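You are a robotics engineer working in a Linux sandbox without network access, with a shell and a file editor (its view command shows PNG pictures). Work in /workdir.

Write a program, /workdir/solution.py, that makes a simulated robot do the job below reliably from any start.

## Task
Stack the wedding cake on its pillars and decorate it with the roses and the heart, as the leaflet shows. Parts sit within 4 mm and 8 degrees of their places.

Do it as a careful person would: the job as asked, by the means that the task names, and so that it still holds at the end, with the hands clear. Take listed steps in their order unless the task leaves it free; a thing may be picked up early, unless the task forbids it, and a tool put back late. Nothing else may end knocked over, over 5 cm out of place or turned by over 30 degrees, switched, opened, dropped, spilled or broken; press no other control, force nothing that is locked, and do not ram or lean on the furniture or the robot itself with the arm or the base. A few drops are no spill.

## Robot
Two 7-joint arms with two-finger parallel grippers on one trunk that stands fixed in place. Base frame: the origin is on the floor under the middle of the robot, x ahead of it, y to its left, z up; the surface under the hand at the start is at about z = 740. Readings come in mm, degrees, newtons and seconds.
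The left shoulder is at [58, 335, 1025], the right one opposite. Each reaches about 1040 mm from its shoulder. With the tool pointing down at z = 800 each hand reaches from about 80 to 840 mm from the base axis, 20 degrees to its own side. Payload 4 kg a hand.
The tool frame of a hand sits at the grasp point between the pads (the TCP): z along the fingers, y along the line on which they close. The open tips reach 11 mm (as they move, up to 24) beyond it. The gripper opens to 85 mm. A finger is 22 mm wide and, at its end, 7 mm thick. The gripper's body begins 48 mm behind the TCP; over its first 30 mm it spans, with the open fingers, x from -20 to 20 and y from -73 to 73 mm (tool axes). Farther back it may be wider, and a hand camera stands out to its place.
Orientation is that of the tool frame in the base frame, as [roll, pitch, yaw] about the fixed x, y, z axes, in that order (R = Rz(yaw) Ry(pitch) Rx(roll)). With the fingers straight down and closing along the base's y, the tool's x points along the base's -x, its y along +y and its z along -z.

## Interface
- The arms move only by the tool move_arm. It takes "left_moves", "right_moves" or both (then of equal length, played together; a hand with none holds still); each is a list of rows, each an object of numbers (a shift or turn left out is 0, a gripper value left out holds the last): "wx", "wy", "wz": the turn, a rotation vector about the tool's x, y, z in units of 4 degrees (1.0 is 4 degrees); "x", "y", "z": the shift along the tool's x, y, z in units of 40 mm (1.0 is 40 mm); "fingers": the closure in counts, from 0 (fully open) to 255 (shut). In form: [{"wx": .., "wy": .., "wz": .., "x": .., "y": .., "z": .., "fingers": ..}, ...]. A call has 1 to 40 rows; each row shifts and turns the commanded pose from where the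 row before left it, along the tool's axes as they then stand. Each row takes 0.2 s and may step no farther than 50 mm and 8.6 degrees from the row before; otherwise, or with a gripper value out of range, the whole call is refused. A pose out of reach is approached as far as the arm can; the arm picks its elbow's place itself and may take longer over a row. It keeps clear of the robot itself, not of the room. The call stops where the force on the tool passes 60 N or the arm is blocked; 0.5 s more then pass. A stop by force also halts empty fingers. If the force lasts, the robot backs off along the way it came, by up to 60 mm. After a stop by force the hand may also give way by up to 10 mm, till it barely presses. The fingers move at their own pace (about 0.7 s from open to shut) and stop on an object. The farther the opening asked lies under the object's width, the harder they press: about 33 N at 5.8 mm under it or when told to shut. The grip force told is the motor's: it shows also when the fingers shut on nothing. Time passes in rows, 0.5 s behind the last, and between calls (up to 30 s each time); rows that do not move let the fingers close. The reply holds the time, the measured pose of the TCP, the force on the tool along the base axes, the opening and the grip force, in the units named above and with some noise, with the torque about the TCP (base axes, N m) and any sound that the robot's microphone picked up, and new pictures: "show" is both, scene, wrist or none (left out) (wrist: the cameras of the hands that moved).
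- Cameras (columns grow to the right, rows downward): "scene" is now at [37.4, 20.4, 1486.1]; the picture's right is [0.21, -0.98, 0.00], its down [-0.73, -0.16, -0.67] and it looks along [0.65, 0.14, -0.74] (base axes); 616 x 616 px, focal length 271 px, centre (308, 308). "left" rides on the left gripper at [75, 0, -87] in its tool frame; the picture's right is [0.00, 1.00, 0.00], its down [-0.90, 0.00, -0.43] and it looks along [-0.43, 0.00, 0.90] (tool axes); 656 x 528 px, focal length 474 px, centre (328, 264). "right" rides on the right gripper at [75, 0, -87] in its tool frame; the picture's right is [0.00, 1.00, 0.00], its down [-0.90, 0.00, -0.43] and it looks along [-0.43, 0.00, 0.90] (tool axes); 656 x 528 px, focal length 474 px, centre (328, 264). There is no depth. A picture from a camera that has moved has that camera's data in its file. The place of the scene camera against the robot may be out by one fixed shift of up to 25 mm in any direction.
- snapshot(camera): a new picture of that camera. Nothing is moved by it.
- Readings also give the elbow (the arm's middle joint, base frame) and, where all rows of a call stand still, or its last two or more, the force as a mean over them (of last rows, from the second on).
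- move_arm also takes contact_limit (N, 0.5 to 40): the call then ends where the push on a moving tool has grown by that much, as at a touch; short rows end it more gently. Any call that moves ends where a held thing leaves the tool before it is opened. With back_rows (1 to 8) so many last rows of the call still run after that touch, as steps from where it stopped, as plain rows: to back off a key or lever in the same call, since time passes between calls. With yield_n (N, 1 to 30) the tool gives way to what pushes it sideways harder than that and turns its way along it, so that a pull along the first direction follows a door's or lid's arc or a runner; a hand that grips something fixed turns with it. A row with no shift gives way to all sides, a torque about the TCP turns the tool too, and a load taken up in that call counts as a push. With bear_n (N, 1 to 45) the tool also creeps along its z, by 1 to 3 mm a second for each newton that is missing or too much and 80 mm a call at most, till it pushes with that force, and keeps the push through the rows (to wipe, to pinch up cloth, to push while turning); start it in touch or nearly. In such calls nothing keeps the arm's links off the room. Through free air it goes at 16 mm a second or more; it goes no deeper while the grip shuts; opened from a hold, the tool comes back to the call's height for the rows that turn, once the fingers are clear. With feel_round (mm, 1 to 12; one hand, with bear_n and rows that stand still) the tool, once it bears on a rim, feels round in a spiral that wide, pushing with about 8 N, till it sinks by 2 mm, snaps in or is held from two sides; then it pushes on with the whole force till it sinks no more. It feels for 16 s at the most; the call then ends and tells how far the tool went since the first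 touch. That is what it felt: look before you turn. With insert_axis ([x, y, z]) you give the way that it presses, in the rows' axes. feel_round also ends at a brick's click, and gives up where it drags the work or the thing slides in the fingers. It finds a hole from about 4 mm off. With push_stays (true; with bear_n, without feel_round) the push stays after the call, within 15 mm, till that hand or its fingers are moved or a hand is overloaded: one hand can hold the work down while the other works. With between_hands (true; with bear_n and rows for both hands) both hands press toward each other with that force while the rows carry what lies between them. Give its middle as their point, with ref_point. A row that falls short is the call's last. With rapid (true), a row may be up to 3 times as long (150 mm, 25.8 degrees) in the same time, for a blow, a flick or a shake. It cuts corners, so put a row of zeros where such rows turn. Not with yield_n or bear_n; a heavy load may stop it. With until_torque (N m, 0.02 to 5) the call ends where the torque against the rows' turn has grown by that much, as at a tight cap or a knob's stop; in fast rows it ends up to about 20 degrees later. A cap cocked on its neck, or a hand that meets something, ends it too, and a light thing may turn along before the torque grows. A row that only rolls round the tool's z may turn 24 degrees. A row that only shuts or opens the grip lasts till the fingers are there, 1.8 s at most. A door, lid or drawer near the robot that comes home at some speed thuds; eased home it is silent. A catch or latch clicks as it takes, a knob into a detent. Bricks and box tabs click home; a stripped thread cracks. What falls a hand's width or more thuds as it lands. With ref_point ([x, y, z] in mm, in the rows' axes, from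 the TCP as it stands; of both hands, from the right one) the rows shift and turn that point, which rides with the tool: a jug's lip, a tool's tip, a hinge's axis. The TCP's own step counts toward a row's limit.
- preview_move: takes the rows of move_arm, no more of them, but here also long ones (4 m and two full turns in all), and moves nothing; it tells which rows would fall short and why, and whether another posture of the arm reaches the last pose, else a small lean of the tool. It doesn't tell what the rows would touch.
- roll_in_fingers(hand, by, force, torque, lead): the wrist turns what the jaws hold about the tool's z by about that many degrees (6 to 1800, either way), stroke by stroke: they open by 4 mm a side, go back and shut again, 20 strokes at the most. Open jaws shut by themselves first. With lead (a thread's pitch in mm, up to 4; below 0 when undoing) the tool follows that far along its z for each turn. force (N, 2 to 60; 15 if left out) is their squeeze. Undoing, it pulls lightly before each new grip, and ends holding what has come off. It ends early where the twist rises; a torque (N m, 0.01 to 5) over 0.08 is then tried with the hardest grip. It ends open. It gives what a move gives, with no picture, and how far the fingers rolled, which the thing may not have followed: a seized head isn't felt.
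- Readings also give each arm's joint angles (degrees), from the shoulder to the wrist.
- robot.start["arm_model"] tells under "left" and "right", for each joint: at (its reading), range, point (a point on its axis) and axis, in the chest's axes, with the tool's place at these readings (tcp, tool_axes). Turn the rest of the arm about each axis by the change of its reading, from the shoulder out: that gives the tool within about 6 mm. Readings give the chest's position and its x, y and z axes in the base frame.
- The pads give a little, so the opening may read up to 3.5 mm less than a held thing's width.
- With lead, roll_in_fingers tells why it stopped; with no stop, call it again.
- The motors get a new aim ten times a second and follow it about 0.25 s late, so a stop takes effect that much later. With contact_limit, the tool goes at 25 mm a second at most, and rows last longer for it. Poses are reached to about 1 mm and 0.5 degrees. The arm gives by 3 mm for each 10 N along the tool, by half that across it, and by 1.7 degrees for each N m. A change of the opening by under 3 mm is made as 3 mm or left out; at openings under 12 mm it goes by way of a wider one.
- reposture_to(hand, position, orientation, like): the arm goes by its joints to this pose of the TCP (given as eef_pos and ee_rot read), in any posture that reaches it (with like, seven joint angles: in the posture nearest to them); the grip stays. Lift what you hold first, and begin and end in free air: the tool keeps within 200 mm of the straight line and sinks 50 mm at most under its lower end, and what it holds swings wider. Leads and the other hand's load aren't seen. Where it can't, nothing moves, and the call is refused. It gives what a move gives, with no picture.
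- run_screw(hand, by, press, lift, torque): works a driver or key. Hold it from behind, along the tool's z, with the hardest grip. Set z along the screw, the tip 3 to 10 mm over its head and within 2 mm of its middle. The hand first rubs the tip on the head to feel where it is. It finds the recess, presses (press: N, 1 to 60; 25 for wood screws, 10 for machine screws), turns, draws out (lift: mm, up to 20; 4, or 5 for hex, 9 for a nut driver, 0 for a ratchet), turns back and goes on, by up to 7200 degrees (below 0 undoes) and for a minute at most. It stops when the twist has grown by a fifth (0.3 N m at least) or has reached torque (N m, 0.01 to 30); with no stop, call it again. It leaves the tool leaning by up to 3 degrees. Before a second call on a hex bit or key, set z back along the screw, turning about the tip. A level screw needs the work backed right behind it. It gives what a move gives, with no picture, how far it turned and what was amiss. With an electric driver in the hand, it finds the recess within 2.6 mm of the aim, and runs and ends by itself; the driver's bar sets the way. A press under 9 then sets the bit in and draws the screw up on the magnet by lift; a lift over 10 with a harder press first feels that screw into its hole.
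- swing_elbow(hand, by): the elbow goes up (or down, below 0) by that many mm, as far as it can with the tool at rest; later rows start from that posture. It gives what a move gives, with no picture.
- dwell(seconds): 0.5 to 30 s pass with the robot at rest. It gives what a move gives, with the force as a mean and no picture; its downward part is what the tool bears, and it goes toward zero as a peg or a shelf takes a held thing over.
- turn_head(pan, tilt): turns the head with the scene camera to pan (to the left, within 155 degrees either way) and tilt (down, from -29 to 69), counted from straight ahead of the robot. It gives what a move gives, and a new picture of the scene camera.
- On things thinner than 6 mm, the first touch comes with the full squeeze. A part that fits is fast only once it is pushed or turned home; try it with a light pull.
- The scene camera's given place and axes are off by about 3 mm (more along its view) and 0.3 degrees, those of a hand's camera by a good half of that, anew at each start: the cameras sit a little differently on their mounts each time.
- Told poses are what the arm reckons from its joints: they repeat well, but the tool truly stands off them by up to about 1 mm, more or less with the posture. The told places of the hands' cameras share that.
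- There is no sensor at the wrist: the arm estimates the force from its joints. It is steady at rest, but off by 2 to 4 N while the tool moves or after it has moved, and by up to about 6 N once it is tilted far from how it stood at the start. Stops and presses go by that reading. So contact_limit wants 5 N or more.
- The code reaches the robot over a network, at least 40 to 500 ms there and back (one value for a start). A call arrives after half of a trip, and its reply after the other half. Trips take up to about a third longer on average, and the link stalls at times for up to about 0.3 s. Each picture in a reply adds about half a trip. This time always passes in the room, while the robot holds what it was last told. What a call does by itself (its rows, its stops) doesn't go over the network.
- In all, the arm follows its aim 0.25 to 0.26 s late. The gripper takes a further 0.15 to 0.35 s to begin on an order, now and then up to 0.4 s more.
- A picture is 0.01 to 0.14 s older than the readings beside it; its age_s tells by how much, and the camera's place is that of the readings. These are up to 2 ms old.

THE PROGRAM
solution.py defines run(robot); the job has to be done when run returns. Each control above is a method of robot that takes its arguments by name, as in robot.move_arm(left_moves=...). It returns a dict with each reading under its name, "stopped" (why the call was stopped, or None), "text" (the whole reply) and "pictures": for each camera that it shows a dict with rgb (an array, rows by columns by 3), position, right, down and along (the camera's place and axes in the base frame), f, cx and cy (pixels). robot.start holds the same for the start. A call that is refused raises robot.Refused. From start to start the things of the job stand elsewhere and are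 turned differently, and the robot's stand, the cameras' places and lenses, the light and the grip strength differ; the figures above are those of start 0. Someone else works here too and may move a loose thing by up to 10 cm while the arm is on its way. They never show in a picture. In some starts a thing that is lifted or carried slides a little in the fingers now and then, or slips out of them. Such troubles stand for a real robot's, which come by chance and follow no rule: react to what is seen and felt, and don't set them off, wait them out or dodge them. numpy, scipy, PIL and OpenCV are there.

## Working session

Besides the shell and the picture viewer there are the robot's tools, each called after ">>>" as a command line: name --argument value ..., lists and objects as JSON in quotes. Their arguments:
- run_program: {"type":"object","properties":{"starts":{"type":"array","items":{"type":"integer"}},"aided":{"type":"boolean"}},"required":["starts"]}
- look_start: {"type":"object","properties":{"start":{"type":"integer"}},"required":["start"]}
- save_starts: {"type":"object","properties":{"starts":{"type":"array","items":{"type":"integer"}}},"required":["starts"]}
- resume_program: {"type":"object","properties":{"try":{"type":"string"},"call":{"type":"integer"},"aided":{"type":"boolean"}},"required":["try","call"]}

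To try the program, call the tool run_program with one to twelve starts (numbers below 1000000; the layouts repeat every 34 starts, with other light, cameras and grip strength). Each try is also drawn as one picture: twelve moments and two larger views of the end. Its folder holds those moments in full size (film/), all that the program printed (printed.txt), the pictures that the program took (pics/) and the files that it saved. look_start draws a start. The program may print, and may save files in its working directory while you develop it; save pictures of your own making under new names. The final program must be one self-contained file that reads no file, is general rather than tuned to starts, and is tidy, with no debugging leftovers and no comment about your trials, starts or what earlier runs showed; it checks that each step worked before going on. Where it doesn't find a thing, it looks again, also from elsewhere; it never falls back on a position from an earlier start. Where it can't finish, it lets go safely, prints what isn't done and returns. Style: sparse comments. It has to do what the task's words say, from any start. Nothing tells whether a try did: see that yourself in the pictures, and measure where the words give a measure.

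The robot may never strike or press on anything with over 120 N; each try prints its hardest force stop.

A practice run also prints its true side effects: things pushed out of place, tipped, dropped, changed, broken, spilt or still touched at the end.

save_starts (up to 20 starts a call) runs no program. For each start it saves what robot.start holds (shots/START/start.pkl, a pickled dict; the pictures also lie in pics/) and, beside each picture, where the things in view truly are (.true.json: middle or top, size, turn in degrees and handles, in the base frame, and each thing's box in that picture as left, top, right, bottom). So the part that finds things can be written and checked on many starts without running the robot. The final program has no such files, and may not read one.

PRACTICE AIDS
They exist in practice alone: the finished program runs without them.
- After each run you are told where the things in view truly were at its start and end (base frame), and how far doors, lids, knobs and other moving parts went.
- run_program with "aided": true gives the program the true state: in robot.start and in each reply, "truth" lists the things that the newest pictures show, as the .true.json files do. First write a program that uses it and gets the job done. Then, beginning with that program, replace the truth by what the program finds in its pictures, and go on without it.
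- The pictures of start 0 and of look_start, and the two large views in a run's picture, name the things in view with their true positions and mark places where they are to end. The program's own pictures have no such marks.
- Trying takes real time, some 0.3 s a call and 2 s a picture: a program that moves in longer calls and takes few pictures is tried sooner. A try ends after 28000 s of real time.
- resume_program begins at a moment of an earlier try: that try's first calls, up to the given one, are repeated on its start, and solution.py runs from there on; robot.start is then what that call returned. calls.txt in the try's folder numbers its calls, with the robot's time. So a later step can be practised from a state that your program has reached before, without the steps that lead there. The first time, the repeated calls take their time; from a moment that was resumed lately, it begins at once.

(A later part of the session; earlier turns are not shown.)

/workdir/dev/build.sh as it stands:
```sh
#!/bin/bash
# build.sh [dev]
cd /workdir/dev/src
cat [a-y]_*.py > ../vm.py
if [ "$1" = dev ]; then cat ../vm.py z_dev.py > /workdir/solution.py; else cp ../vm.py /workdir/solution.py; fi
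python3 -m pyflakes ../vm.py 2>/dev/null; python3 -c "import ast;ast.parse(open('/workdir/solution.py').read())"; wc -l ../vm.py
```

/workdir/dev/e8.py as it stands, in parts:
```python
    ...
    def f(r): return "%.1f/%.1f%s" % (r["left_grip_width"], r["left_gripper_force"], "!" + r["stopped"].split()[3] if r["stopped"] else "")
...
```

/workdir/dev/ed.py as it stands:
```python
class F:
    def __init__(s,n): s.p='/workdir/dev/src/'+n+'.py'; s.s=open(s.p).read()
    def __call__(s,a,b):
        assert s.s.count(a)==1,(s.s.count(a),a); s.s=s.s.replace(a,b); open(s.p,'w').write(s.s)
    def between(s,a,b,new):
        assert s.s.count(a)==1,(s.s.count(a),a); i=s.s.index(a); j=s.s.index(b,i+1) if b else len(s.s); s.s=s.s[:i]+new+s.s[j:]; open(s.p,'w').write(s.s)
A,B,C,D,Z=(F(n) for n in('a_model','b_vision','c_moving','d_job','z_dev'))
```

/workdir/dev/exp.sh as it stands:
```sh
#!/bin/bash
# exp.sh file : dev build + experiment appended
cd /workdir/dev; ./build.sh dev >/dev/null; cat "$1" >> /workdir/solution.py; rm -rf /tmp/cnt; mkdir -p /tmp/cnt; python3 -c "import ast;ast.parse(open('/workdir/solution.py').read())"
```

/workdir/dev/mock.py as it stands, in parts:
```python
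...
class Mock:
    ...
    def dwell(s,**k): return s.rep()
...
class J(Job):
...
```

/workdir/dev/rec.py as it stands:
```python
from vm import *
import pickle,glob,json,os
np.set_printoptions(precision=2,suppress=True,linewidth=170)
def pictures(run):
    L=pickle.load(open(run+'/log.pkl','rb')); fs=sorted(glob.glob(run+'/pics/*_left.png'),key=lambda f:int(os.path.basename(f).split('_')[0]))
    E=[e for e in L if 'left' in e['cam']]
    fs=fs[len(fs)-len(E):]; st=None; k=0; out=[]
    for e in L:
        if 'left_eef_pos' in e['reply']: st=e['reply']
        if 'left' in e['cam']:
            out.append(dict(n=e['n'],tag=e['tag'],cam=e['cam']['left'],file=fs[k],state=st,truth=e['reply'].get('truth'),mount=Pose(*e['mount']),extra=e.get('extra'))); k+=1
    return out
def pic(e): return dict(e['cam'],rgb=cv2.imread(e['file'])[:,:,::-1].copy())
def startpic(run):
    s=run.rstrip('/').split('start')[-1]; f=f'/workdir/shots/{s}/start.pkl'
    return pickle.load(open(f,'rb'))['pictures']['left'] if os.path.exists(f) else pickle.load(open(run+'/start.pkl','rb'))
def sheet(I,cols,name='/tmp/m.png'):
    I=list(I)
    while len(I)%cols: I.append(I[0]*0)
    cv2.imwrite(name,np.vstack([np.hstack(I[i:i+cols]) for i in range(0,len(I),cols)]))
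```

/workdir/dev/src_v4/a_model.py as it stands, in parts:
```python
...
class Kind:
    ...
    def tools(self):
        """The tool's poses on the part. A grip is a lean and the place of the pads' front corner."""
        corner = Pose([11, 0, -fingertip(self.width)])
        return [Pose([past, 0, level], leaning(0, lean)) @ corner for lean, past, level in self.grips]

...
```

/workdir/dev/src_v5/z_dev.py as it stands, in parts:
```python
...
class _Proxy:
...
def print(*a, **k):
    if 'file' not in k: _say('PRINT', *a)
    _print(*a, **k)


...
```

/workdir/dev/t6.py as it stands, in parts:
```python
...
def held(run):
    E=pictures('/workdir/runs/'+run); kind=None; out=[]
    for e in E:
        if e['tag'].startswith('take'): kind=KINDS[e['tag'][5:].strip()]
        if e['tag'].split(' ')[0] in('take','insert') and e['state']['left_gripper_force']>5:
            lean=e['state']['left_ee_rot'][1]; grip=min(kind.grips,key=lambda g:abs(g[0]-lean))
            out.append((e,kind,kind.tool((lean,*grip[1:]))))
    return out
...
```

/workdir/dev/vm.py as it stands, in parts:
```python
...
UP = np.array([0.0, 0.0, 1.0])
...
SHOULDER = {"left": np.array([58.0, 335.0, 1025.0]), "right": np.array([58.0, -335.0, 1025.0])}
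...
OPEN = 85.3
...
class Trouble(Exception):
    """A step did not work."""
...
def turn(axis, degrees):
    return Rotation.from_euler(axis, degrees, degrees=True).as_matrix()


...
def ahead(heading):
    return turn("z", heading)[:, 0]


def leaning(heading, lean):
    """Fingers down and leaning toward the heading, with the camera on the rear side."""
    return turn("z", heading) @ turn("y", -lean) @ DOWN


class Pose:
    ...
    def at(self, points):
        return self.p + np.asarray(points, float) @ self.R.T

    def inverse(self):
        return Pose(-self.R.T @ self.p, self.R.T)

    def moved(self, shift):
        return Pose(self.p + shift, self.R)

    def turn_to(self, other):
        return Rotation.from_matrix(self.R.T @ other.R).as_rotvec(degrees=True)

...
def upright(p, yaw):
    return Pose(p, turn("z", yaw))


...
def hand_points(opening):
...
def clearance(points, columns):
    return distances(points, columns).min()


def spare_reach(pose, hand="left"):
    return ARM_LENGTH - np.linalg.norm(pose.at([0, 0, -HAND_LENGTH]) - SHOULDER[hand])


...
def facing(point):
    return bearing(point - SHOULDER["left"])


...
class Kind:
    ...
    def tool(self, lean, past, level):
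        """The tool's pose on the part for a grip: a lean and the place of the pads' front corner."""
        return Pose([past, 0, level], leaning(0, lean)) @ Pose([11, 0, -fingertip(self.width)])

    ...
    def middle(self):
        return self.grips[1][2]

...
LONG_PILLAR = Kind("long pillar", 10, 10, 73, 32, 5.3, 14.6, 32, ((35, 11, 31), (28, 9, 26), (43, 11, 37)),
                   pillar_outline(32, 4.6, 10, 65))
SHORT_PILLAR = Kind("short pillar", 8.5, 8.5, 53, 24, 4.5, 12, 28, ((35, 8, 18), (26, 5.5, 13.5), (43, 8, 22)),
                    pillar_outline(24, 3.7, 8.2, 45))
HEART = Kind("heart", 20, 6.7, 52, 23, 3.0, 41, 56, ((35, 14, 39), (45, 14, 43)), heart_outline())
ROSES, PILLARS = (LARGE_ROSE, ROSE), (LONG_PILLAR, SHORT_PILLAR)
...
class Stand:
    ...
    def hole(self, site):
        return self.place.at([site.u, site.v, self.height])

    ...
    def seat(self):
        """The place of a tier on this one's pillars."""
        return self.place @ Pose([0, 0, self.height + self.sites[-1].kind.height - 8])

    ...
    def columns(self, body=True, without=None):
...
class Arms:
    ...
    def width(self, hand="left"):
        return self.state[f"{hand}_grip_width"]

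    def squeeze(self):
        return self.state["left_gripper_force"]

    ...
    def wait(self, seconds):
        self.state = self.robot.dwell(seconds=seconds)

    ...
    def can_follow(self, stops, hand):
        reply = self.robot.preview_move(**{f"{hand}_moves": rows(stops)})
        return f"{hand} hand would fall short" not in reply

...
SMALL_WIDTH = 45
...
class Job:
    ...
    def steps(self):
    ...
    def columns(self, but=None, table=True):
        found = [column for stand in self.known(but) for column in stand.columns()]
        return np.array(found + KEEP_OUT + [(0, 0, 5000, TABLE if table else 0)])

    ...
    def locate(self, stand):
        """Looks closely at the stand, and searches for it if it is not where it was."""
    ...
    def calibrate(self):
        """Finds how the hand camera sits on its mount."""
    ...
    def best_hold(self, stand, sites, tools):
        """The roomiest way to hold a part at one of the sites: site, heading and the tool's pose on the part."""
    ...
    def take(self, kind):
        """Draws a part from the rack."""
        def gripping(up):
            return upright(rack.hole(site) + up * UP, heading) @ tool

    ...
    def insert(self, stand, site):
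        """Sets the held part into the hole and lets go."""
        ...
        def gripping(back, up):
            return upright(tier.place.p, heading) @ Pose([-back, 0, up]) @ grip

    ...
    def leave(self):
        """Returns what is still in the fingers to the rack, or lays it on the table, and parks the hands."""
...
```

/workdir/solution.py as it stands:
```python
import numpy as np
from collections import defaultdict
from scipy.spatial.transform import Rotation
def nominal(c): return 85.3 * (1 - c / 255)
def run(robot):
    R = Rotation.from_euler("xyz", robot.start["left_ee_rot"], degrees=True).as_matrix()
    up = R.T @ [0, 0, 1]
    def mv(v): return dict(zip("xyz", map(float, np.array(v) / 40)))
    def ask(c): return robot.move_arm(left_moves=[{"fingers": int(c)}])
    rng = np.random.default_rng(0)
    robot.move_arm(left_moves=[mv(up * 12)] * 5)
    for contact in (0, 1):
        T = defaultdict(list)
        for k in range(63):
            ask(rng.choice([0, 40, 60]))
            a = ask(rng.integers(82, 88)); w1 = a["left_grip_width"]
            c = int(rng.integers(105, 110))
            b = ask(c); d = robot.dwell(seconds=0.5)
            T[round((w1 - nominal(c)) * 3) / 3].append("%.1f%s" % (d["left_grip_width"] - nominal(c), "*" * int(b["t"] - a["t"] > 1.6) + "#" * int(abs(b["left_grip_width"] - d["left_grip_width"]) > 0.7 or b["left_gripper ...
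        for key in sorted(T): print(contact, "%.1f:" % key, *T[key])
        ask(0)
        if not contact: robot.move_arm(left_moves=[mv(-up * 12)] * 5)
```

```bash
cd /workdir/dev; cp -r src src_v6; python3 - <<'E'
import numpy as np
t=np.radians(np.arange(0,360,.5)); y=20.7*np.sin(t)**3; z=35.8+1.28*(13*np.cos(t)-5*np.cos(2*t)-2*np.cos(3*t)-np.cos(4*t))
for r in (0,12,15,20,24,30):
    a=np.radians(r); u=y*np.cos(a)-(z-41)*np.sin(a); v=y*np.sin(a)+(z-41)*np.cos(a)
    print(r,'width %.1f mid %.1f  contact heights %.1f %.1f'%(np.ptp(u),(u.max()+u.min())/2,v[u.argmax()],v[u.argmin()]))
E
python3 - <<'E'
from ed import *
A('''    def lying_grips(self):''','''    def tools(self):
        """The grips on the standing part, best first. On the heart, the hand may tip to the left for more reach."""
        tips = (0, 14, 28) if self is HEART else (0,)
        return [Pose(41 * UP, turn("x", -tip)) @ Pose(-41 * UP) @ self.tool(*grip)
                for tip in tips for grip in self.grips]

    def lying_grips(self):''')
D('''self.best_hold(rack, sites, [kind.tool(*grip) for grip in kind.grips])''','''self.best_hold(rack, sites, kind.tools())''')
D('''            held = upright(rack.hole(site), heading).inverse() @ pose
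            self.hold.tool = Pose(held.p * [1, 0, 1], leaning(0, np.degrees(np.arcsin(held.R[0, 2]))))
''','''            meant = gripping(0)
            off = (meant.inverse() @ pose).p * [1, 0, 1]
            self.hold.tool = tool @ Pose(off, turn("y", meant.turn_to(pose)[1]))
''')
C('''    def squeeze(self):
        return self.state["left_gripper_force"]
''','''    def squeeze(self):
        """The mean force of the left fingers once they have come to rest."""
        readings = []
        while len(readings) < 5 or (np.ptp(readings[-5:], axis=0)[0] > 0.8 and len(readings) < 20):
            self.state = self.robot.dwell(seconds=0.5)
            readings.append((self.width(), self.state["left_gripper_force"]))
        return np.mean(readings[-4:], axis=0)[1]
''')
C('''    def wait(self, seconds):
        self.state = self.robot.dwell(seconds=seconds)

''','')
D('''SMALL_WIDTH = 45
''','')
D('''        arms.grip(SMALL_WIDTH)
        arms.wait(1)
''','''        self.squeeze_small()
''')
D('''    def take_small(self, heading, grip):
        """Takes the small tier with a squeeze too light to mark it."""
''','''    def squeeze_small(self):
        """Shuts the fingers on the soft tier no harder than is needed to carry it."""
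        for opening in (49.5, 48.5, 47.5):
            self.arms.grip(OPEN)
            self.arms.grip(opening)
            if (force := self.arms.squeeze()) > 1.45:
                return
        if force < 0.7:
            self.arms.grip(OPEN)
            raise Trouble("the fingers did not close on the small tier")

    def take_small(self, heading, grip):
''')
D('''self.arms.squeeze() < 1.5:''','''self.arms.squeeze() < 0.35:''')
E
grep -n "wait(" src/*.py; ./build.sh dev; python3 mock.py ik 22 30 10 13 32
```

```text
0 width 41.4 mid 0.0  contact heights -0.1 -0.1
12 width 40.9 mid 0.0  contact heights 2.1 -2.5
15 width 40.6 mid 0.0  contact heights 2.7 -2.9
20 width 40.1 mid 0.0  contact heights 3.4 -3.8
24 width 39.5 mid 0.1  contact heights 3.9 -4.6
30 width 38.5 mid 0.1  contact heights 4.5 -5.6
1517 ../vm.py
22 ok calls 365 rows 2244 pics 144 cpu 12 | push [531. 410.]->[394. 349.]; carry b90 sw0 z887 
30 ok calls 366 rows 2257 pics 144 cpu 11 | push [532. 445.]->[407. 394.]; carry b85 sw8 z887 
10 ok calls 366 rows 2264 pics 144 cpu 11 | push [576. 422.]->[415. 386.]; carry b80 sw13 z887 
13 ok calls 366 rows 2273 pics 144 cpu 11 | push [540. 441.]->[372. 375.]; carry b100 sw-18 z887 {('the short pillars', 'left'): np.float64(-3.2), 'q': array([ 28.,   8.,  16., 113.,  -1.,  25., 178.])}
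32 ok calls 366 rows 2258 pics 144 cpu 12 | push [521. 410.]->[425. 367.]; carry b105 sw-23 z887 
```

```bash
cd /workdir/dev; python3 - <<'E'
from ed import *
A('''tips = (0, 14, 28) if''','''tips = (0, 12, 24) if''')
D.between('''        for opening in (49.5, 48.5, 47.5):''','''    def take_small''','''        for opening, enough in ((49.5, 1.45), (48.5, 1.25), (47.5, 0.6)):
            self.arms.grip(opening)
            if self.arms.squeeze() > enough:
                return
            self.arms.grip(OPEN)
        raise Trouble("the fingers did not close on the small tier")

''')
E
./build.sh dev; cat > rnd.py <<'E'
import sys; sys.path.insert(0,'/workdir/dev')
from mock import *
def rand(seed):
    g=np.random.default_rng(seed); U=g.uniform; R={'bottom tier':112,'middle tier':72,'small tier':41,'rack':125}
    while True:
        L={'rack':upright([U(485,685),U(-118,-55),740],U(-40,42)),'bottom tier':upright([U(580,688),U(165,210),740],U(-15,16)),
           'middle tier':upright([U(435,600),U(360,465),740],U(-30,30)),'small tier':upright([U(655,755),U(345,460),740],U(-33,35))}
        if all(np.linalg.norm(L[a].p-L[b].p)>R[a]+R[b]+25 for a,b in combinations(L,2)): return L
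for seed in range(int(sys.argv[1]),int(sys.argv[2])):
    m=Mock(seed%20,False); j=J(m); j.L=rand(seed); j.pics=0; j.notes=[]
    try:
        for name,step in j.steps(): m.tag=name; step()
        j.leave(); res='ok'
    except Trouble as e:
        import traceback; res=f'FAIL {name}: {e} '+' '.join(f'{f.name}:{f.lineno}' for f in traceback.extract_tb(e.__traceback__)[2:])
    if res!='ok' or 'NOT' in str(j.notes): print(seed,res,*[f'{k[:3]}{v.p[:2]}{v.yaw:.0f}' for k,v in j.L.items()],j.notes,flush=True)
print('done')
E
(OMP_NUM_THREADS=1 timeout 560 python3 rnd.py 0 40 > /tmp/r0.txt &  OMP_NUM_THREADS=1 timeout 560 python3 rnd.py 40 80 > /tmp/r1.txt; wait); cat /tmp/r0.txt /tmp/r1.txt
```

```text
1515 ../vm.py
6 FAIL the short pillars: there is no room for the hand at the rack fill:1185 persist:57 fill_site:1177 take:1115 best_hold:1094 choose:961 rac[ 679. -101.]33 bot[619. 179.]12 mid[446. 451.]20 sma[744. 352.]-17 ['carry b100 sw-7 z887']
10 FAIL the long pillars: there is no room for the hand at the rack fill:1185 persist:57 fill_site:1177 take:1115 best_hold:1094 choose:961 rac[ 676. -105.]28 bot[596. 188.]-11 mid[549. 448.]-4 sma[751. 440.]-10 []
24 FAIL the long pillars: there is no room for the hand at the rack fill:1185 persist:57 fill_site:1177 take:1115 best_hold:1094 choose:961 rac[ 674. -116.]26 bot[645. 167.]-5 mid[497. 378.]9 sma[699. 427.]-8 []
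31 FAIL the long pillars: there is no room for the hand at the rack fill:1185 persist:57 fill_site:1177 take:1115 best_hold:1094 choose:961 rac[ 666. -114.]15 bot[631. 195.]-14 mid[443. 379.]29 sma[685. 413.]34 []
done
56 FAIL the short pillars: there is no room for the hand at the rack fill:1185 persist:57 fill_site:1177 take:1115 best_hold:1094 choose:961 rac[ 661. -114.]30 bot[686. 181.]-9 mid[482. 435.]-10 sma[710. 391.]-18 ['push [482. 435.]->[396. 410.]', 'carry b90 sw1 z887']
79 FAIL the short pillars: there is no room for the hand at the rack fill:1185 persist:57 fill_site:1177 take:1115 best_hold:1094 choose:961 rac[ 669. -113.]36 bot[584. 169.]-11 mid[514. 399.]-24 sma[717. 404.]9 ['push [514. 399.]->[370. 355.]', 'carry b65 sw13 z887']
done
```

>>> run_program --starts '[30,72,78]' --aided true

```text
start 30: the program ran to its end; ended at 736 s after 521 calls; force stops 0; side effects: none; picture: runs/068_start30/film.png
truly, at the start (base frame, mm): bottom cake tier middle [648.0, 205.0, 781.0], turned -90.0 degrees; middle cake tier middle [532.0, 445.0, 773.0], turned -98.0 degrees; small cake tier middle [694.0, 403.0, 769.0], turned -78.0 degrees; long pillar middle [624.0, 13.0, 802.0], turned -54.0 degrees; short pillar middle [582.0, -18.0, 796.0], turned -54.0 degrees; sugar rose middle [498.0, -79.0, 781.0], turned -54.0 degrees; long pillar middle [654.0, -28.0, 802.0], turned -54.0 degrees; short pillar middle [612.0, -58.0, 796.0], turned -54.0 degrees; sugar rose middle [527.0, -119.0, 781.0], turned -54.0 degrees; long pillar middle [683.0, -68.0, 802.0], turned -54.0 degrees; short pillar middle [641.0, -99.0, 796.0], turned -54.0 degrees; sugar rose middle [557.0, -160.0, 781.0], turned -54.0 degrees; long pillar middle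 [712.0, -109.0, 802.0], turned -54.0 degrees; short pillar middle [670.0, -139.0, 796.0], turned -54.0 degrees; sugar rose middle [586.0, -200.0, 781.0], turned -54.0 degrees; large sugar rose middle [555.0, -68.0, 783.0], turned -54.0 degrees
truly, at the end (base frame, mm): bottom cake tier middle [648.0, 205.0, 781.0], turned -90.0 degrees; middle cake tier middle [648.0, 204.0, 920.0], turned -90.0 degrees; small cake tier middle [648.0, 204.0, 1027.0], turned -89.0 degrees; sugar rose middle [648.0, 135.0, 821.0], turned -26.0 degrees; long pillar middle [611.0, 169.0, 842.0], turned -29.0 degrees; short pillar middle [627.0, 183.0, 967.0], turned -22.0 degrees; sugar rose middle [648.0, 275.0, 821.0], turned -13.0 degrees; long pillar middle [612.0, 240.0, 842.0], turned -18.0 degrees; short pillar middle [627.0, 224.0, 967.0], turned -84.0 degrees; sugar rose middle [578.0, 205.0, 821.0], turned -42.0 degrees; large sugar rose middle [648.0, 204.0, 823.0], turned -78.0 degrees; heart topper middle [648.0, 204.0, 1071.0], turned -89.0 degrees; gingerbread fence middle [585.0, 659.0, 774.0], turned -90.0 degrees; striped candy stick middle [535.0, 695.0, 770.0], turned -90.0 degrees; lower tree half middle [630.0, 653.0, 781.0], turned -90.0 degrees; spacer ring middle [580.0, -465.0, 745.0], turned -90.0 degrees
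insert small tier 0,0

start 72: the program ran to its end; ended at 783 s after 568 calls; force stops 0; side effects: none; picture: runs/068_start72/film.png
truly, at the start (base frame, mm): bottom cake tier middle [663.0, 198.0, 781.0], turned -85.0 degrees; middle cake tier middle [525.0, 434.0, 773.0], turned -92.0 degrees; small cake tier middle [705.0, 383.0, 769.0], turned -97.0 degrees; long pillar middle [636.0, -42.0, 802.0], turned -111.0 degrees; short pillar middle [587.0, -23.0, 796.0], turned -111.0 degrees; sugar rose middle [490.0, 14.0, 781.0], turned -111.0 degrees; long pillar middle [618.0, -88.0, 802.0], turned -111.0 degrees; short pillar middle [569.0, -70.0, 796.0], turned -111.0 degrees; sugar rose middle [472.0, -33.0, 781.0], turned -111.0 degrees; long pillar middle [600.0, -135.0, 802.0], turned -111.0 degrees; short pillar middle [551.0, -117.0, 796.0], turned -111.0 degrees; sugar rose middle [454.0, -79.0, 781.0], turned -111.0 degrees; long pillar middle [582.0, -182.0, 802.0], turned -111.0 degrees; short pillar middle [533.0, -163.0, 796.0], turned -111.0 degrees; sugar rose middle [436.0, -126.0, 781.0], turned -111.0 degrees; large sugar rose middle [530.0, -28.0, 783.0], turned -111.0 degrees
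truly, at the end (base frame, mm): bottom cake tier middle [663.0, 198.0, 781.0], turned -85.0 degrees; middle cake tier middle [662.0, 197.0, 920.0], turned -86.0 degrees; small cake tier middle [662.0, 197.0, 1027.0], turned -87.0 degrees; sugar rose middle [593.0, 192.0, 821.0], turned -88.0 degrees; long pillar middle [629.0, 159.0, 842.0], turned -80.0 degrees; sugar rose middle [658.0, 267.0, 821.0], turned -126.0 degrees; long pillar middle [624.0, 231.0, 842.0], turned -93.0 degrees; short pillar middle [640.0, 216.0, 967.0], turned -114.0 degrees; sugar rose middle [669.0, 128.0, 821.0], turned -139.0 degrees; short pillar middle [642.0, 174.0, 967.0], turned -83.0 degrees; large sugar rose middle [663.0, 198.0, 823.0], turned -84.0 degrees; heart topper middle [662.0, 197.0, 1071.0], turned -87.0 degrees; gingerbread fence middle [585.0, 659.0, 774.0], turned -90.0 degrees; striped candy stick middle [535.0, 695.0, 770.0], turned -90.0 degrees; lower tree half middle [630.0, 653.0, 781.0], turned -90.0 degrees; spacer ring middle [580.0, -465.0, 745.0], turned -90.0 degrees
Trying again: the small tier was not carried to its place.
insert small tier 0,0

start 78: the program ran to its end; ended at 827 s after 552 calls; force stops 0; side effects: none; picture: runs/068_start78/film.png
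truly, at the start (base frame, mm): bottom cake tier middle [643.0, 183.0, 781.0], turned -85.0 degrees; middle cake tier middle [576.0, 422.0, 773.0], turned -98.0 degrees; small cake tier middle [719.0, 443.0, 769.0], turned -88.0 degrees; long pillar middle [660.0, -2.0, 802.0], turned -70.0 degrees; short pillar middle [611.0, -20.0, 796.0], turned -70.0 degrees; sugar rose middle [513.0, -57.0, 781.0], turned -70.0 degrees; long pillar middle [677.0, -49.0, 802.0], turned -70.0 degrees; short pillar middle [628.0, -67.0, 796.0], turned -70.0 degrees; sugar rose middle [531.0, -104.0, 781.0], turned -70.0 degrees; long pillar middle [695.0, -96.0, 802.0], turned -70.0 degrees; short pillar middle [646.0, -114.0, 796.0], turned -70.0 degrees; sugar rose middle [548.0, -150.0, 781.0], turned -70.0 degrees; long pillar middle [712.0, -143.0, 802.0], turned -70.0 degrees; short pillar middle [663.0, -161.0, 796.0], turned -70.0 degrees; sugar rose middle [566.0, -197.0, 781.0], turned -70.0 degrees; large sugar rose middle [571.0, -62.0, 783.0], turned -70.0 degrees
truly, at the end (base frame, mm): bottom cake tier middle [643.0, 183.0, 781.0], turned -85.0 degrees; middle cake tier middle [641.0, 183.0, 920.0], turned -85.0 degrees; small cake tier middle [641.0, 184.0, 1027.0], turned -85.0 degrees; sugar rose middle [649.0, 113.0, 821.0], turned -49.0 degrees; long pillar middle [610.0, 143.0, 842.0], turned -89.0 degrees; short pillar middle [618.0, 202.0, 967.0], turned -110.0 degrees; sugar rose middle [636.0, 253.0, 821.0], turned -33.0 degrees; long pillar middle [603.0, 215.0, 842.0], turned -67.0 degrees; short pillar middle [622.0, 161.0, 967.0], turned -83.0 degrees; sugar rose middle [573.0, 176.0, 821.0], turned -53.0 degrees; heart topper middle [640.0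, 184.0, 1071.0], turned -85.0 degrees; gingerbread fence middle [585.0, 659.0, 774.0], turned -90.0 degrees; striped candy stick middle [535.0, 695.0, 770.0], turned -90.0 degrees; lower tree half middle [630.0, 653.0, 781.0], turned -90.0 degrees; spacer ring middle [580.0, -465.0, 745.0], turned -90.0 degrees; ribbed ring middle [580.0, -375.0, 747.0], turned -90.0 degrees
Trying again: the middle tier is not where it was.
insert small tier 0,0
```

```bash
cd /workdir; for s in 30 72 78; do echo "-- $s"; sed -n '/== bring_small/,$p' runs/068_start$s/dev.txt | grep -v "upd " | cut -c1-150; done; python3 - <<'E'
import pickle
for s in (72,):
    L=pickle.load(open(f'runs/068_start{s}/log.pkl','rb'))
    print(' '.join('%d%s:%.1f/%.1f'%(e['n'],e['name'][0],e['reply']['left_grip_width'],e['reply']['left_gripper_force']) for e in L if 'bring_small' in e['tag'] and e['reply'].get('left_grip_width',99)<60))
E
cd dev; cat > t32.py <<'E'
import sys; sys.path.insert(0,'/workdir/dev')
from mock import *
for rk in ((679,-101,33),(676,-105,28),(666,-114,15),(661,-114,30),(654,-107,-13),(672,-93,-20),(636,-94,26)):
  for kind in PILLARS:
    m=Mock(0,False); j=J(m); j.rack.place=upright([*rk[:2],740],rk[2])
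    for s in j.rack.sites: s.filled= s.kind is HEART or (s.kind is SHORT_PILLAR and kind is LONG_PILLAR)
    site=[s for s in j.rack.sites if s.kind is kind][-1]; site.filled=True; hole=j.rack.hole(site)
    cols=np.vstack([j.columns(j.rack),*j.rack.columns(body=False,without=site)]); out=[]
    for tool in kind.tools():
        o=[]
        for a in range(3,70,6):
            pose=upright(hole,facing(hole)+a)@tool
            o.append((clearance(pose.at(hand_points(kind.opening)),cols),spare_reach(pose.moved((kind.height+20)*UP)),spare_reach(pose.moved(40*UP)),a))
        ok=[x for x in o if x[0]>1.5]
        out.append('room%.0f reach %.0f/%.0f a%d'%(max(ok,key=lambda x:x[1]) if ok else o[0]))
    print(rk,kind.name,'%.0f'%np.linalg.norm((hole-SHOULDER['left'])[:2]),out)
E
python3 t32.py
```

```text
-- 30
[c447 t628] == bring_small 
[c464 t648]    hand small cake tier [-28.3   0.8  15.6] tilt 0 yaw -78.0 at [694.0, 403.0, 769.0] w 85.1 0.0
[c474 t662]    hand small cake tier [ 1.4  0.  11.7] tilt 0 yaw -78.0 at [695.0, 403.0, 793.0] w 49.6 1.4
[c474 t662]    ribbon 0.6
[c477 t669]    hand small cake tier [ 1.   0.8 10.9] tilt 0 yaw -90.0 at [603.0, 204.0, 1058.0] w 49.6 1.2
[c480 t672]    hand small cake tier [ 0.7 -0.3 11.2] tilt 0 yaw -90.0 at [648.0, 203.0, 1058.0] w 49.6 1.3
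[c480 t672]    ribbon 0.8
[c484 t681] == seated small tier 
[c490 t687] == take heart
[c504 t706] == insert small tier 0,0
[c521 t736] PRINT insert small tier 0,0
[c521 t736] cpu 42.735619174
-- 72
[c443 t602] == bring_small 
[c460 t621]    hand small cake tier [-30.1   0.9  16.4] tilt 0 yaw -97.0 at [705.0, 383.0, 769.0] w 85.1 0.1
[c463 t629] STOP stopped in row 1 (left hand): the held thing left the tool; the commanded pose is now the measured one F [-0.9, -1.5, -0.8] w 58.7
[c471 t638]    hand small cake tier [-2.1 -0.3 11.3] tilt 0 yaw -98.0 at [707.0, 382.0, 794.0] w 48.1 1.9
[c471 t638]    ribbon 2.8
[c474 t645]    hand small cake tier [-2.1 -0.1 11.3] tilt 0 yaw -87.0 at [622.0, 182.0, 1057.0] w 48.1 1.9
[c477 t648]    hand small cake tier [-1.8 -0.2 11.1] tilt 0 yaw -87.0 at [664.0, 197.0, 1058.0] w 48.1 2.3
[c477 t648]    ribbon 3.1
[c477 t648] HOLE SHOWS False
[c483 t664] PRINT Trying again: the small tier was not carried to its place.
[c487 t671] == bring_small 
[c504 t690]    hand small cake tier [-29.2   0.   16.5] tilt 0 yaw -98.0 at [706.0, 382.0, 769.0] w 85.1 0.1
[c521 t713]    hand small cake tier [-0.6  0.2 12.2] tilt 0 yaw -98.0 at [707.0, 382.0, 793.0] w 48.5 1.9
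[c521 t713]    ribbon 1.6
[c524 t721]    hand small cake tier [-0.9  0.4 11.6] tilt 0 yaw -87.0 at [619.0, 180.0, 1058.0] w 48.5 2.0
[c527 t723]    hand small cake tier [-0.9 -0.2 11.7] tilt 0 yaw -87.0 at [663.0, 197.0, 1058.0] w 48.5 1.8
[c527 t723]    ribbon 1.3
[c531 t732] == seated small tier 
[c537 t737] == take heart
[c551 t754] == insert small tier 0,0
[c568 t783] PRINT insert small tier 0,0
[c568 t783] cpu 42.926052931
-- 78
[c478 t709] == bring_small 
[c495 t731]    hand small cake tier [-31.2  -0.9  16.7] tilt 0 yaw -88.0 at [719.0, 443.0, 769.0] w 85.3 0.2
[c505 t747]    hand small cake tier [-2.5 -0.9 12.1] tilt 0 yaw -88.0 at [720.0, 443.0, 793.0] w 49.6 1.5
[c505 t747]    ribbon 2.6
[c508 t756]    hand small cake tier [-2.2 -0.9 11.7] tilt 0 yaw -85.0 at [600.0, 169.0, 1059.0] w 49.6 0.8
[c511 t759]    hand small cake tier [-1.9 -1.1 12. ] tilt 0 yaw -85.0 at [642.0, 184.0, 1058.0] w 49.6 1.3
[c511 t759]    ribbon 2.3
[c515 t768] == seated small tier 
[c521 t774] == take heart
[c535 t794] == insert small tier 0,0
[c552 t827] PRINT insert small tier 0,0
[c552 t827] cpu 44.830073231
445m:27.6/0.1 448m:27.6/0.1 463m:58.7/0.0 464d:45.6/0.1 465d:48.1/2.0 466d:48.1/2.1 467d:48.1/1.7 468d:48.1/2.0 469d:48.1/2.0 470m:48.1/1.9 473m:48.1/1.9 476m:48.1/2.3 479m:48.1/2.0 480m:48.1/2.4 481m:48.1/1.5 507m:50.4/3.0 508d:50.0/1.8 509d:50.0/1.1 510d:50.0/1.3 511d:50.0/1.1 512d:50.0/1.2 514m:48.5/2.5 515d:48.5/1.7 516d:48.5/2.3 517d:48.5/2.3 518d:48.5/2.4 519d:48.5/2.3 520m:48.5/1.9 523m:48.5/2.0 526m:48.5/1.8 528m:48.5/1.6 529m:48.5/2.1
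(679, -101, 33) long pillar 859 ['room3 reach 26/36 a3', 'room3 reach -9/2 a3', 'room2 reach -58/-51 a57']
(679, -101, 33) short pillar 838 ['room2 reach -12/-8 a45', 'room3 reach -40/-35 a45', 'room5 reach -10/-7 a51']
(676, -105, 28) long pillar 861 ['room2 reach -27/-18 a39', 'room2 reach -11/-1 a3', 'room4 reach -61/-54 a57']
(676, -105, 28) short pillar 837 ['room5 reach -12/-7 a45', 'room2 reach -28/-22 a39', 'room3 reach 11/15 a45']
(666, -114, 15) long pillar 863 ['room2 reach -3/6 a27', 'room2 reach -33/-23 a27', 'room3 reach -20/-13 a45']
(666, -114, 15) short pillar 831 ['room4 reach 25/29 a33', 'room2 reach -2/4 a27', 'room2 reach 54/58 a33']
(661, -114, 30) long pillar 853 ['room2 reach 32/42 a3', 'room2 reach -3/8 a3', 'room3 reach -52/-45 a57']
(661, -114, 30) short pillar 831 ['room3 reach -5/-1 a45', 'room2 reach -11/-5 a33', 'room5 reach -4/-0 a51']
(654, -107, -13) long pillar 844 ['room2 reach 40/50 a3', 'room2 reach 5/16 a3', 'room3 reach 61/69 a21']
(654, -107, -13) short pillar 798 ['room5 reach 93/98 a9', 'room2 reach 50/56 a3', 'room4 reach 131/135 a9']
(672, -93, -20) long pillar 845 ['room2 reach 40/50 a3', 'room3 reach 5/15 a3', 'room4 reach 70/78 a15']
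(672, -93, -20) short pillar 796 ['room7 reach 98/103 a3', 'room8 reach 52/58 a3', 'room5 reach 137/141 a3']
(636, -94, 26) long pillar 823 ['room2 reach 24/33 a33', 'room2 reach 26/37 a3', 'room4 reach -24/-17 a57']
(636, -94, 26) short pillar 798 ['room5 reach 26/31 a45', 'room3 reach 10/16 a39', 'room4 reach 49/52 a45']
```

```bash
cd /workdir/dev; python3 - <<'E'
from ed import *
D('''        if abs(slid) > 3:
''','''        if not -3 < slid < 6:
''')
D('''else range(3, 70, 6)
''','''else range(3, 70, 3)
''')
E
cat ex.py; sed -n 1,40p e6.py; grep -n "heart" ../runs/068_start30/dev.txt | cut -c1-150
```

```text
from rec import *
KINDS={k.name:k for k in (LARGE_ROSE,ROSE,LONG_PILLAR,SHORT_PILLAR,HEART)}
TN={'large rose':'large sugar rose','rose':'sugar rose','long pillar':'long pillar','short pillar':'short pillar','heart':'heart topper'}
def exams(pattern):
    out=[]
    for run in sorted(glob.glob('/workdir/runs/'+pattern)):
        last=None
        for e in pictures(run):
            t=e['extra'] and e['extra'].get('trial')
            if t is None: continue
            if last is None or not np.array_equal(last,t): out.append(dict(run=run[-11:],n=e['n'],kind=KINDS[e['tag'][8:]],trial=t,E=[],columns=e['extra']['columns'],truth=[]))
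            last=t; c=out[-1]; c['E'].append(e)
            c['truth']=c['truth'] or [u for u in e['truth'] if u['name']==TN[c['kind'].name] and np.linalg.norm(u['centre']-t[:3])<45 and (u['tilt']>5 or u['centre'][2]<760)]
    return out
def views(c): return [View(pic(e),e['mount'],e['extra']['cast']) for e in c['E']]
def draw(im,v,kind,t,col=(0,255,0)):
    P=t[:3]+(kind.whole_outline-kind.middle*UP)@lying_axes(t[None],-UP if kind is HEART else t[None,:3]-v.eye.p)[0]
    for s in v.project(P): cv2.polylines(im,[np.int32(s*16)],False,col,1,cv2.LINE_AA,4)
def crop(e,v,p,size=260,out=300,kind=None,t=None,text=''):
    im=cv2.imread(e['file'])
    if t is not None: draw(im,v,kind,t)
    im=cv2.resize(cv2.getRectSubPix(im,(size,size),tuple(map(float,v.project(np.array(p,float))))),(out,out)); cv2.putText(im,text,(3,18),0,.55,(0,255,255),2); return im
if __name__=='__main__':
    I=[]; seen=[]
    for c in exams('036*'):
        if not c['truth'] or c['truth'][0]['centre'] in seen: continue
        seen.append(c['truth'][0]['centre']); V=views(c); k=c['kind']
        S=sorted([(s,t) for v in V for s,t in sightings(v,k,c['columns']) if np.linalg.norm(t[:3]-c['trial'][:3])<30],key=lambda o:-o[0])
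        s,t=max((fit_lying(V,k,t) for _,t in S[:4]),key=lambda o:o[0],default=(0,c['trial']))
        row=[crop(e,v,t[:3],kind=k,t=t,text='%.2f'%likeness(v,k,1.2)(t[None])[0]) for e,v in zip(c['E'],V)]
        I+=(row+[row[0]*0]*4)[:4]; print(c['run'],c['n'],k.name,t,c['truth'][0]['centre'],c['truth'][0]['tilt'])
    sheet(I,4)


# practice only: let go of a carried part at a random moment
_R = np.random.default_rng()
_DROP = dict(p=0.3, left=None, most=99, kinds=None, span=(6, 48))
_getattr = _Proxy.__getattr__


def _dropping(s, name):
    call = _getattr(s, name)
    if name != 'move_arm': return call
    def move(**kw):
        job, rows_ = _D['job'], kw.get('left_moves')
        if _DROP['left'] is None or not rows_ or not (job.hold and job.hold.home) or 'fingers' in rows_[0]: return call(**kw)
        if _DROP['left'] >= len(rows_) - 3 or 'contact_limit' in kw:
            _DROP['left'] = max(0, _DROP['left'] - len(rows_) + 2)
            if 'contact_limit' in kw: _DROP['left'] = None
            return call(**kw)
        k, kind = _DROP['left'], job.hold.home.kind
        _DROP['left'] = None; _DROP['most'] -= 1
        rows_ = [dict(r) for r in rows_[:k + 3]]
        rows_[k]['fingers'] = closure(kind.width + 6)
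        call(**dict(kw, left_moves=rows_))
        r = call(left_moves=[dict(fingers=closure(kind.width - 6))])
        _say('DROPPED', kind.name, np.array(r['left_eef_pos']), r['left_grip_width'], r.get('heard'))
        return dict(r, stopped='the held thing left the tool')
    return move


_Proxy.__getattr__ = _dropping


def _arm_drop(job, kind):
    _DROP['left'] = int(_R.integers(*_DROP['span'])) if _R.random() < _DROP['p'] and _DROP['most'] > 0 and (not _DROP['kinds'] or kind.name in _DROP['kinds']) else None


_wrap(Job, 'take', before=_arm_drop)


def _exp(robot):
205:[c490 t687] == take heart
```

```bash
cd /workdir/dev; cat > e10.py <<'E'


def run(robot):
    job = Job(_Proxy(robot))
    job.calibrate()
    p = np.array([600., -100, 900]); out = []
    for d in range(700, 740, 3):
        goal = Pose(SHOULDER["left"] + d * ahead(-30) + 100 * UP, leaning(-10, 35)); goal = goal.moved(goal.R @ [0, 0, HAND_LENGTH])
        out.append("%.0f:%d" % (spare_reach(goal), job.arms.can_follow([job.arms.pose(), goal], "left")))
    print(*out)
    job.rack.place, job.bottom.place = upright([605, -93, 740], 36), upright([648, 205, 740], 0)
    for s in job.rack.sites: s.filled = s.kind is HEART
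    for s in job.bottom.sites + job.middle.sites: s.filled = True
    for t, b in ((job.middle, job.bottom), (job.small, job.middle)):
        t.place = b.seat(); t.level = t.place.p[2]
    job.locate(job.small)
    tools = HEART.tools()
    for k in (2, 3, 5, 4):
        HEART.tools = lambda: [tools[k]]
        job.take(HEART)
        print(k, job.arms.width(), (tools[k].inverse() @ job.hold.tool).p, tools[k].turn_to(job.hold.tool), [(t["centre"], t["tilt"], t["yaw"]) for t in _D["truth"] if "heart" in t["name"]], (job.arms.pose() @ job.hold.tool.inverse()).at([0, 0, 14.5]))
        job.insert(*((job.small, job.small.sites[0]) if k == 4 else (job.rack, job.hold.home)))
    job.leave()
E
./exp.sh e10.py
```

```text
(no output)
```

>>> resume_program --try "068_start30" --call 490 --aided true

```text
start 30: the program ran to its end; ended at 861 s after 130 calls; force stops 0; side effects: none; picture: runs/069_start30/film.png
truly, at the start (base frame, mm): bottom cake tier middle [648.0, 205.0, 781.0], turned -90.0 degrees; middle cake tier middle [532.0, 445.0, 773.0], turned -98.0 degrees; small cake tier middle [694.0, 403.0, 769.0], turned -78.0 degrees; long pillar middle [624.0, 13.0, 802.0], turned -54.0 degrees; short pillar middle [582.0, -18.0, 796.0], turned -54.0 degrees; sugar rose middle [498.0, -79.0, 781.0], turned -54.0 degrees; long pillar middle [654.0, -28.0, 802.0], turned -54.0 degrees; short pillar middle [612.0, -58.0, 796.0], turned -54.0 degrees; sugar rose middle [527.0, -119.0, 781.0], turned -54.0 degrees; long pillar middle [683.0, -68.0, 802.0], turned -54.0 degrees; short pillar middle [641.0, -99.0, 796.0], turned -54.0 degrees; sugar rose middle [557.0, -160.0, 781.0], turned -54.0 degrees; long pillar middle [712.0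, -109.0, 802.0], turned -54.0 degrees; short pillar middle [670.0, -139.0, 796.0], turned -54.0 degrees; sugar rose middle [586.0, -200.0, 781.0], turned -54.0 degrees; large sugar rose middle [555.0, -68.0, 783.0], turned -54.0 degrees
truly, at the end (base frame, mm): bottom cake tier middle [648.0, 205.0, 781.0], turned -90.0 degrees; middle cake tier middle [648.0, 204.0, 920.0], turned -90.0 degrees; small cake tier middle [648.0, 204.0, 1027.0], turned -89.0 degrees; sugar rose middle [648.0, 135.0, 821.0], turned -26.0 degrees; long pillar middle [611.0, 169.0, 842.0], turned -29.0 degrees; short pillar middle [627.0, 183.0, 967.0], turned -22.0 degrees; sugar rose middle [648.0, 275.0, 821.0], turned -13.0 degrees; long pillar middle [612.0, 240.0, 842.0], turned -18.0 degrees; short pillar middle [627.0, 224.0, 967.0], turned -84.0 degrees; sugar rose middle [578.0, 205.0, 821.0], turned -42.0 degrees; large sugar rose middle [648.0, 204.0, 823.0], turned -78.0 degrees; heart topper middle [649.0, 205.0, 1071.0], turned -90.0 degrees; gingerbread fence middle [585.0, 659.0, 774.0], turned -90.0 degrees; striped candy stick middle [535.0, 695.0, 770.0], turned -90.0 degrees; lower tree half middle [630.0, 653.0, 781.0], turned -90.0 degrees; spacer ring middle [580.0, -465.0, 745.0], turned -90.0 degrees
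5:1 2:1 -1:1 -4:1 -7:1 -10:1 -13:1 -16:1 -19:1 -22:1 -25:1 -28:1 -31:1 -34:0
2 41.3 [-0.5  0.  -0.4] [-0.   0.1  0. ] [] [ 588.7 -167.2  889.6]
3 41.3 [ 0.1  0.  -0. ] [ 0.  -0.3 -0. ] [] [ 588.6 -166.6  889.7]
5 40.0 [-0.4 -0.  -0.3] [ 0.  0. -0.] [] [ 588.7 -168.   889.6]
4 39.7 [ 0.6  0.  -0.4] [-0.   0.1 -0. ] [] [ 588.9 -167.   889.6]
```

```bash
cd /workdir/dev; python3 - <<'E'
from ed import *
D('''                if room > 1.5 and reach > 0:
                    score = min(room, 10) + min(reach, 40) / 5 - abs(aside - 12) / 25 - 1.5 * rank
''','''                if room > 1.5 and reach > -15:
                    score = min(room, 10) + min(reach, reach / 5, 8) - abs(aside - 12) / 25 - 1.5 * rank
''')
E
./build.sh; export OMP_NUM_THREADS=1; (for s in 6 10 24; do python3 rnd.py $s $((s+1)); done; timeout 480 python3 rnd.py 80 112) > /tmp/r0.txt & (for s in 31 56 79; do python3 rnd.py $s $((s+1)); done; timeout 480 python3 mock.py $(seq 0 33) | cut -c1-60 | grep -v " ok " ) > /tmp/r1.txt; wait; cat /tmp/r0.txt /tmp/r1.txt
```

```text
1515 ../vm.py
done
done
24 FAIL the long pillars: there is no room for the hand at the rack fill:1185 persist:57 fill_site:1177 take:1115 best_hold:1094 choose:961 rac[ 674. -116.]26 bot[645. 167.]-5 mid[497. 378.]9 sma[699. 427.]-8 []
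done
done
done
done
done
```

```bash
cd /workdir; dev/build.sh; cp solution.py dev/solution_v7_clean.py; awk 'length>120' solution.py | wc -l
```

```text
1515 ../vm.py
0
```

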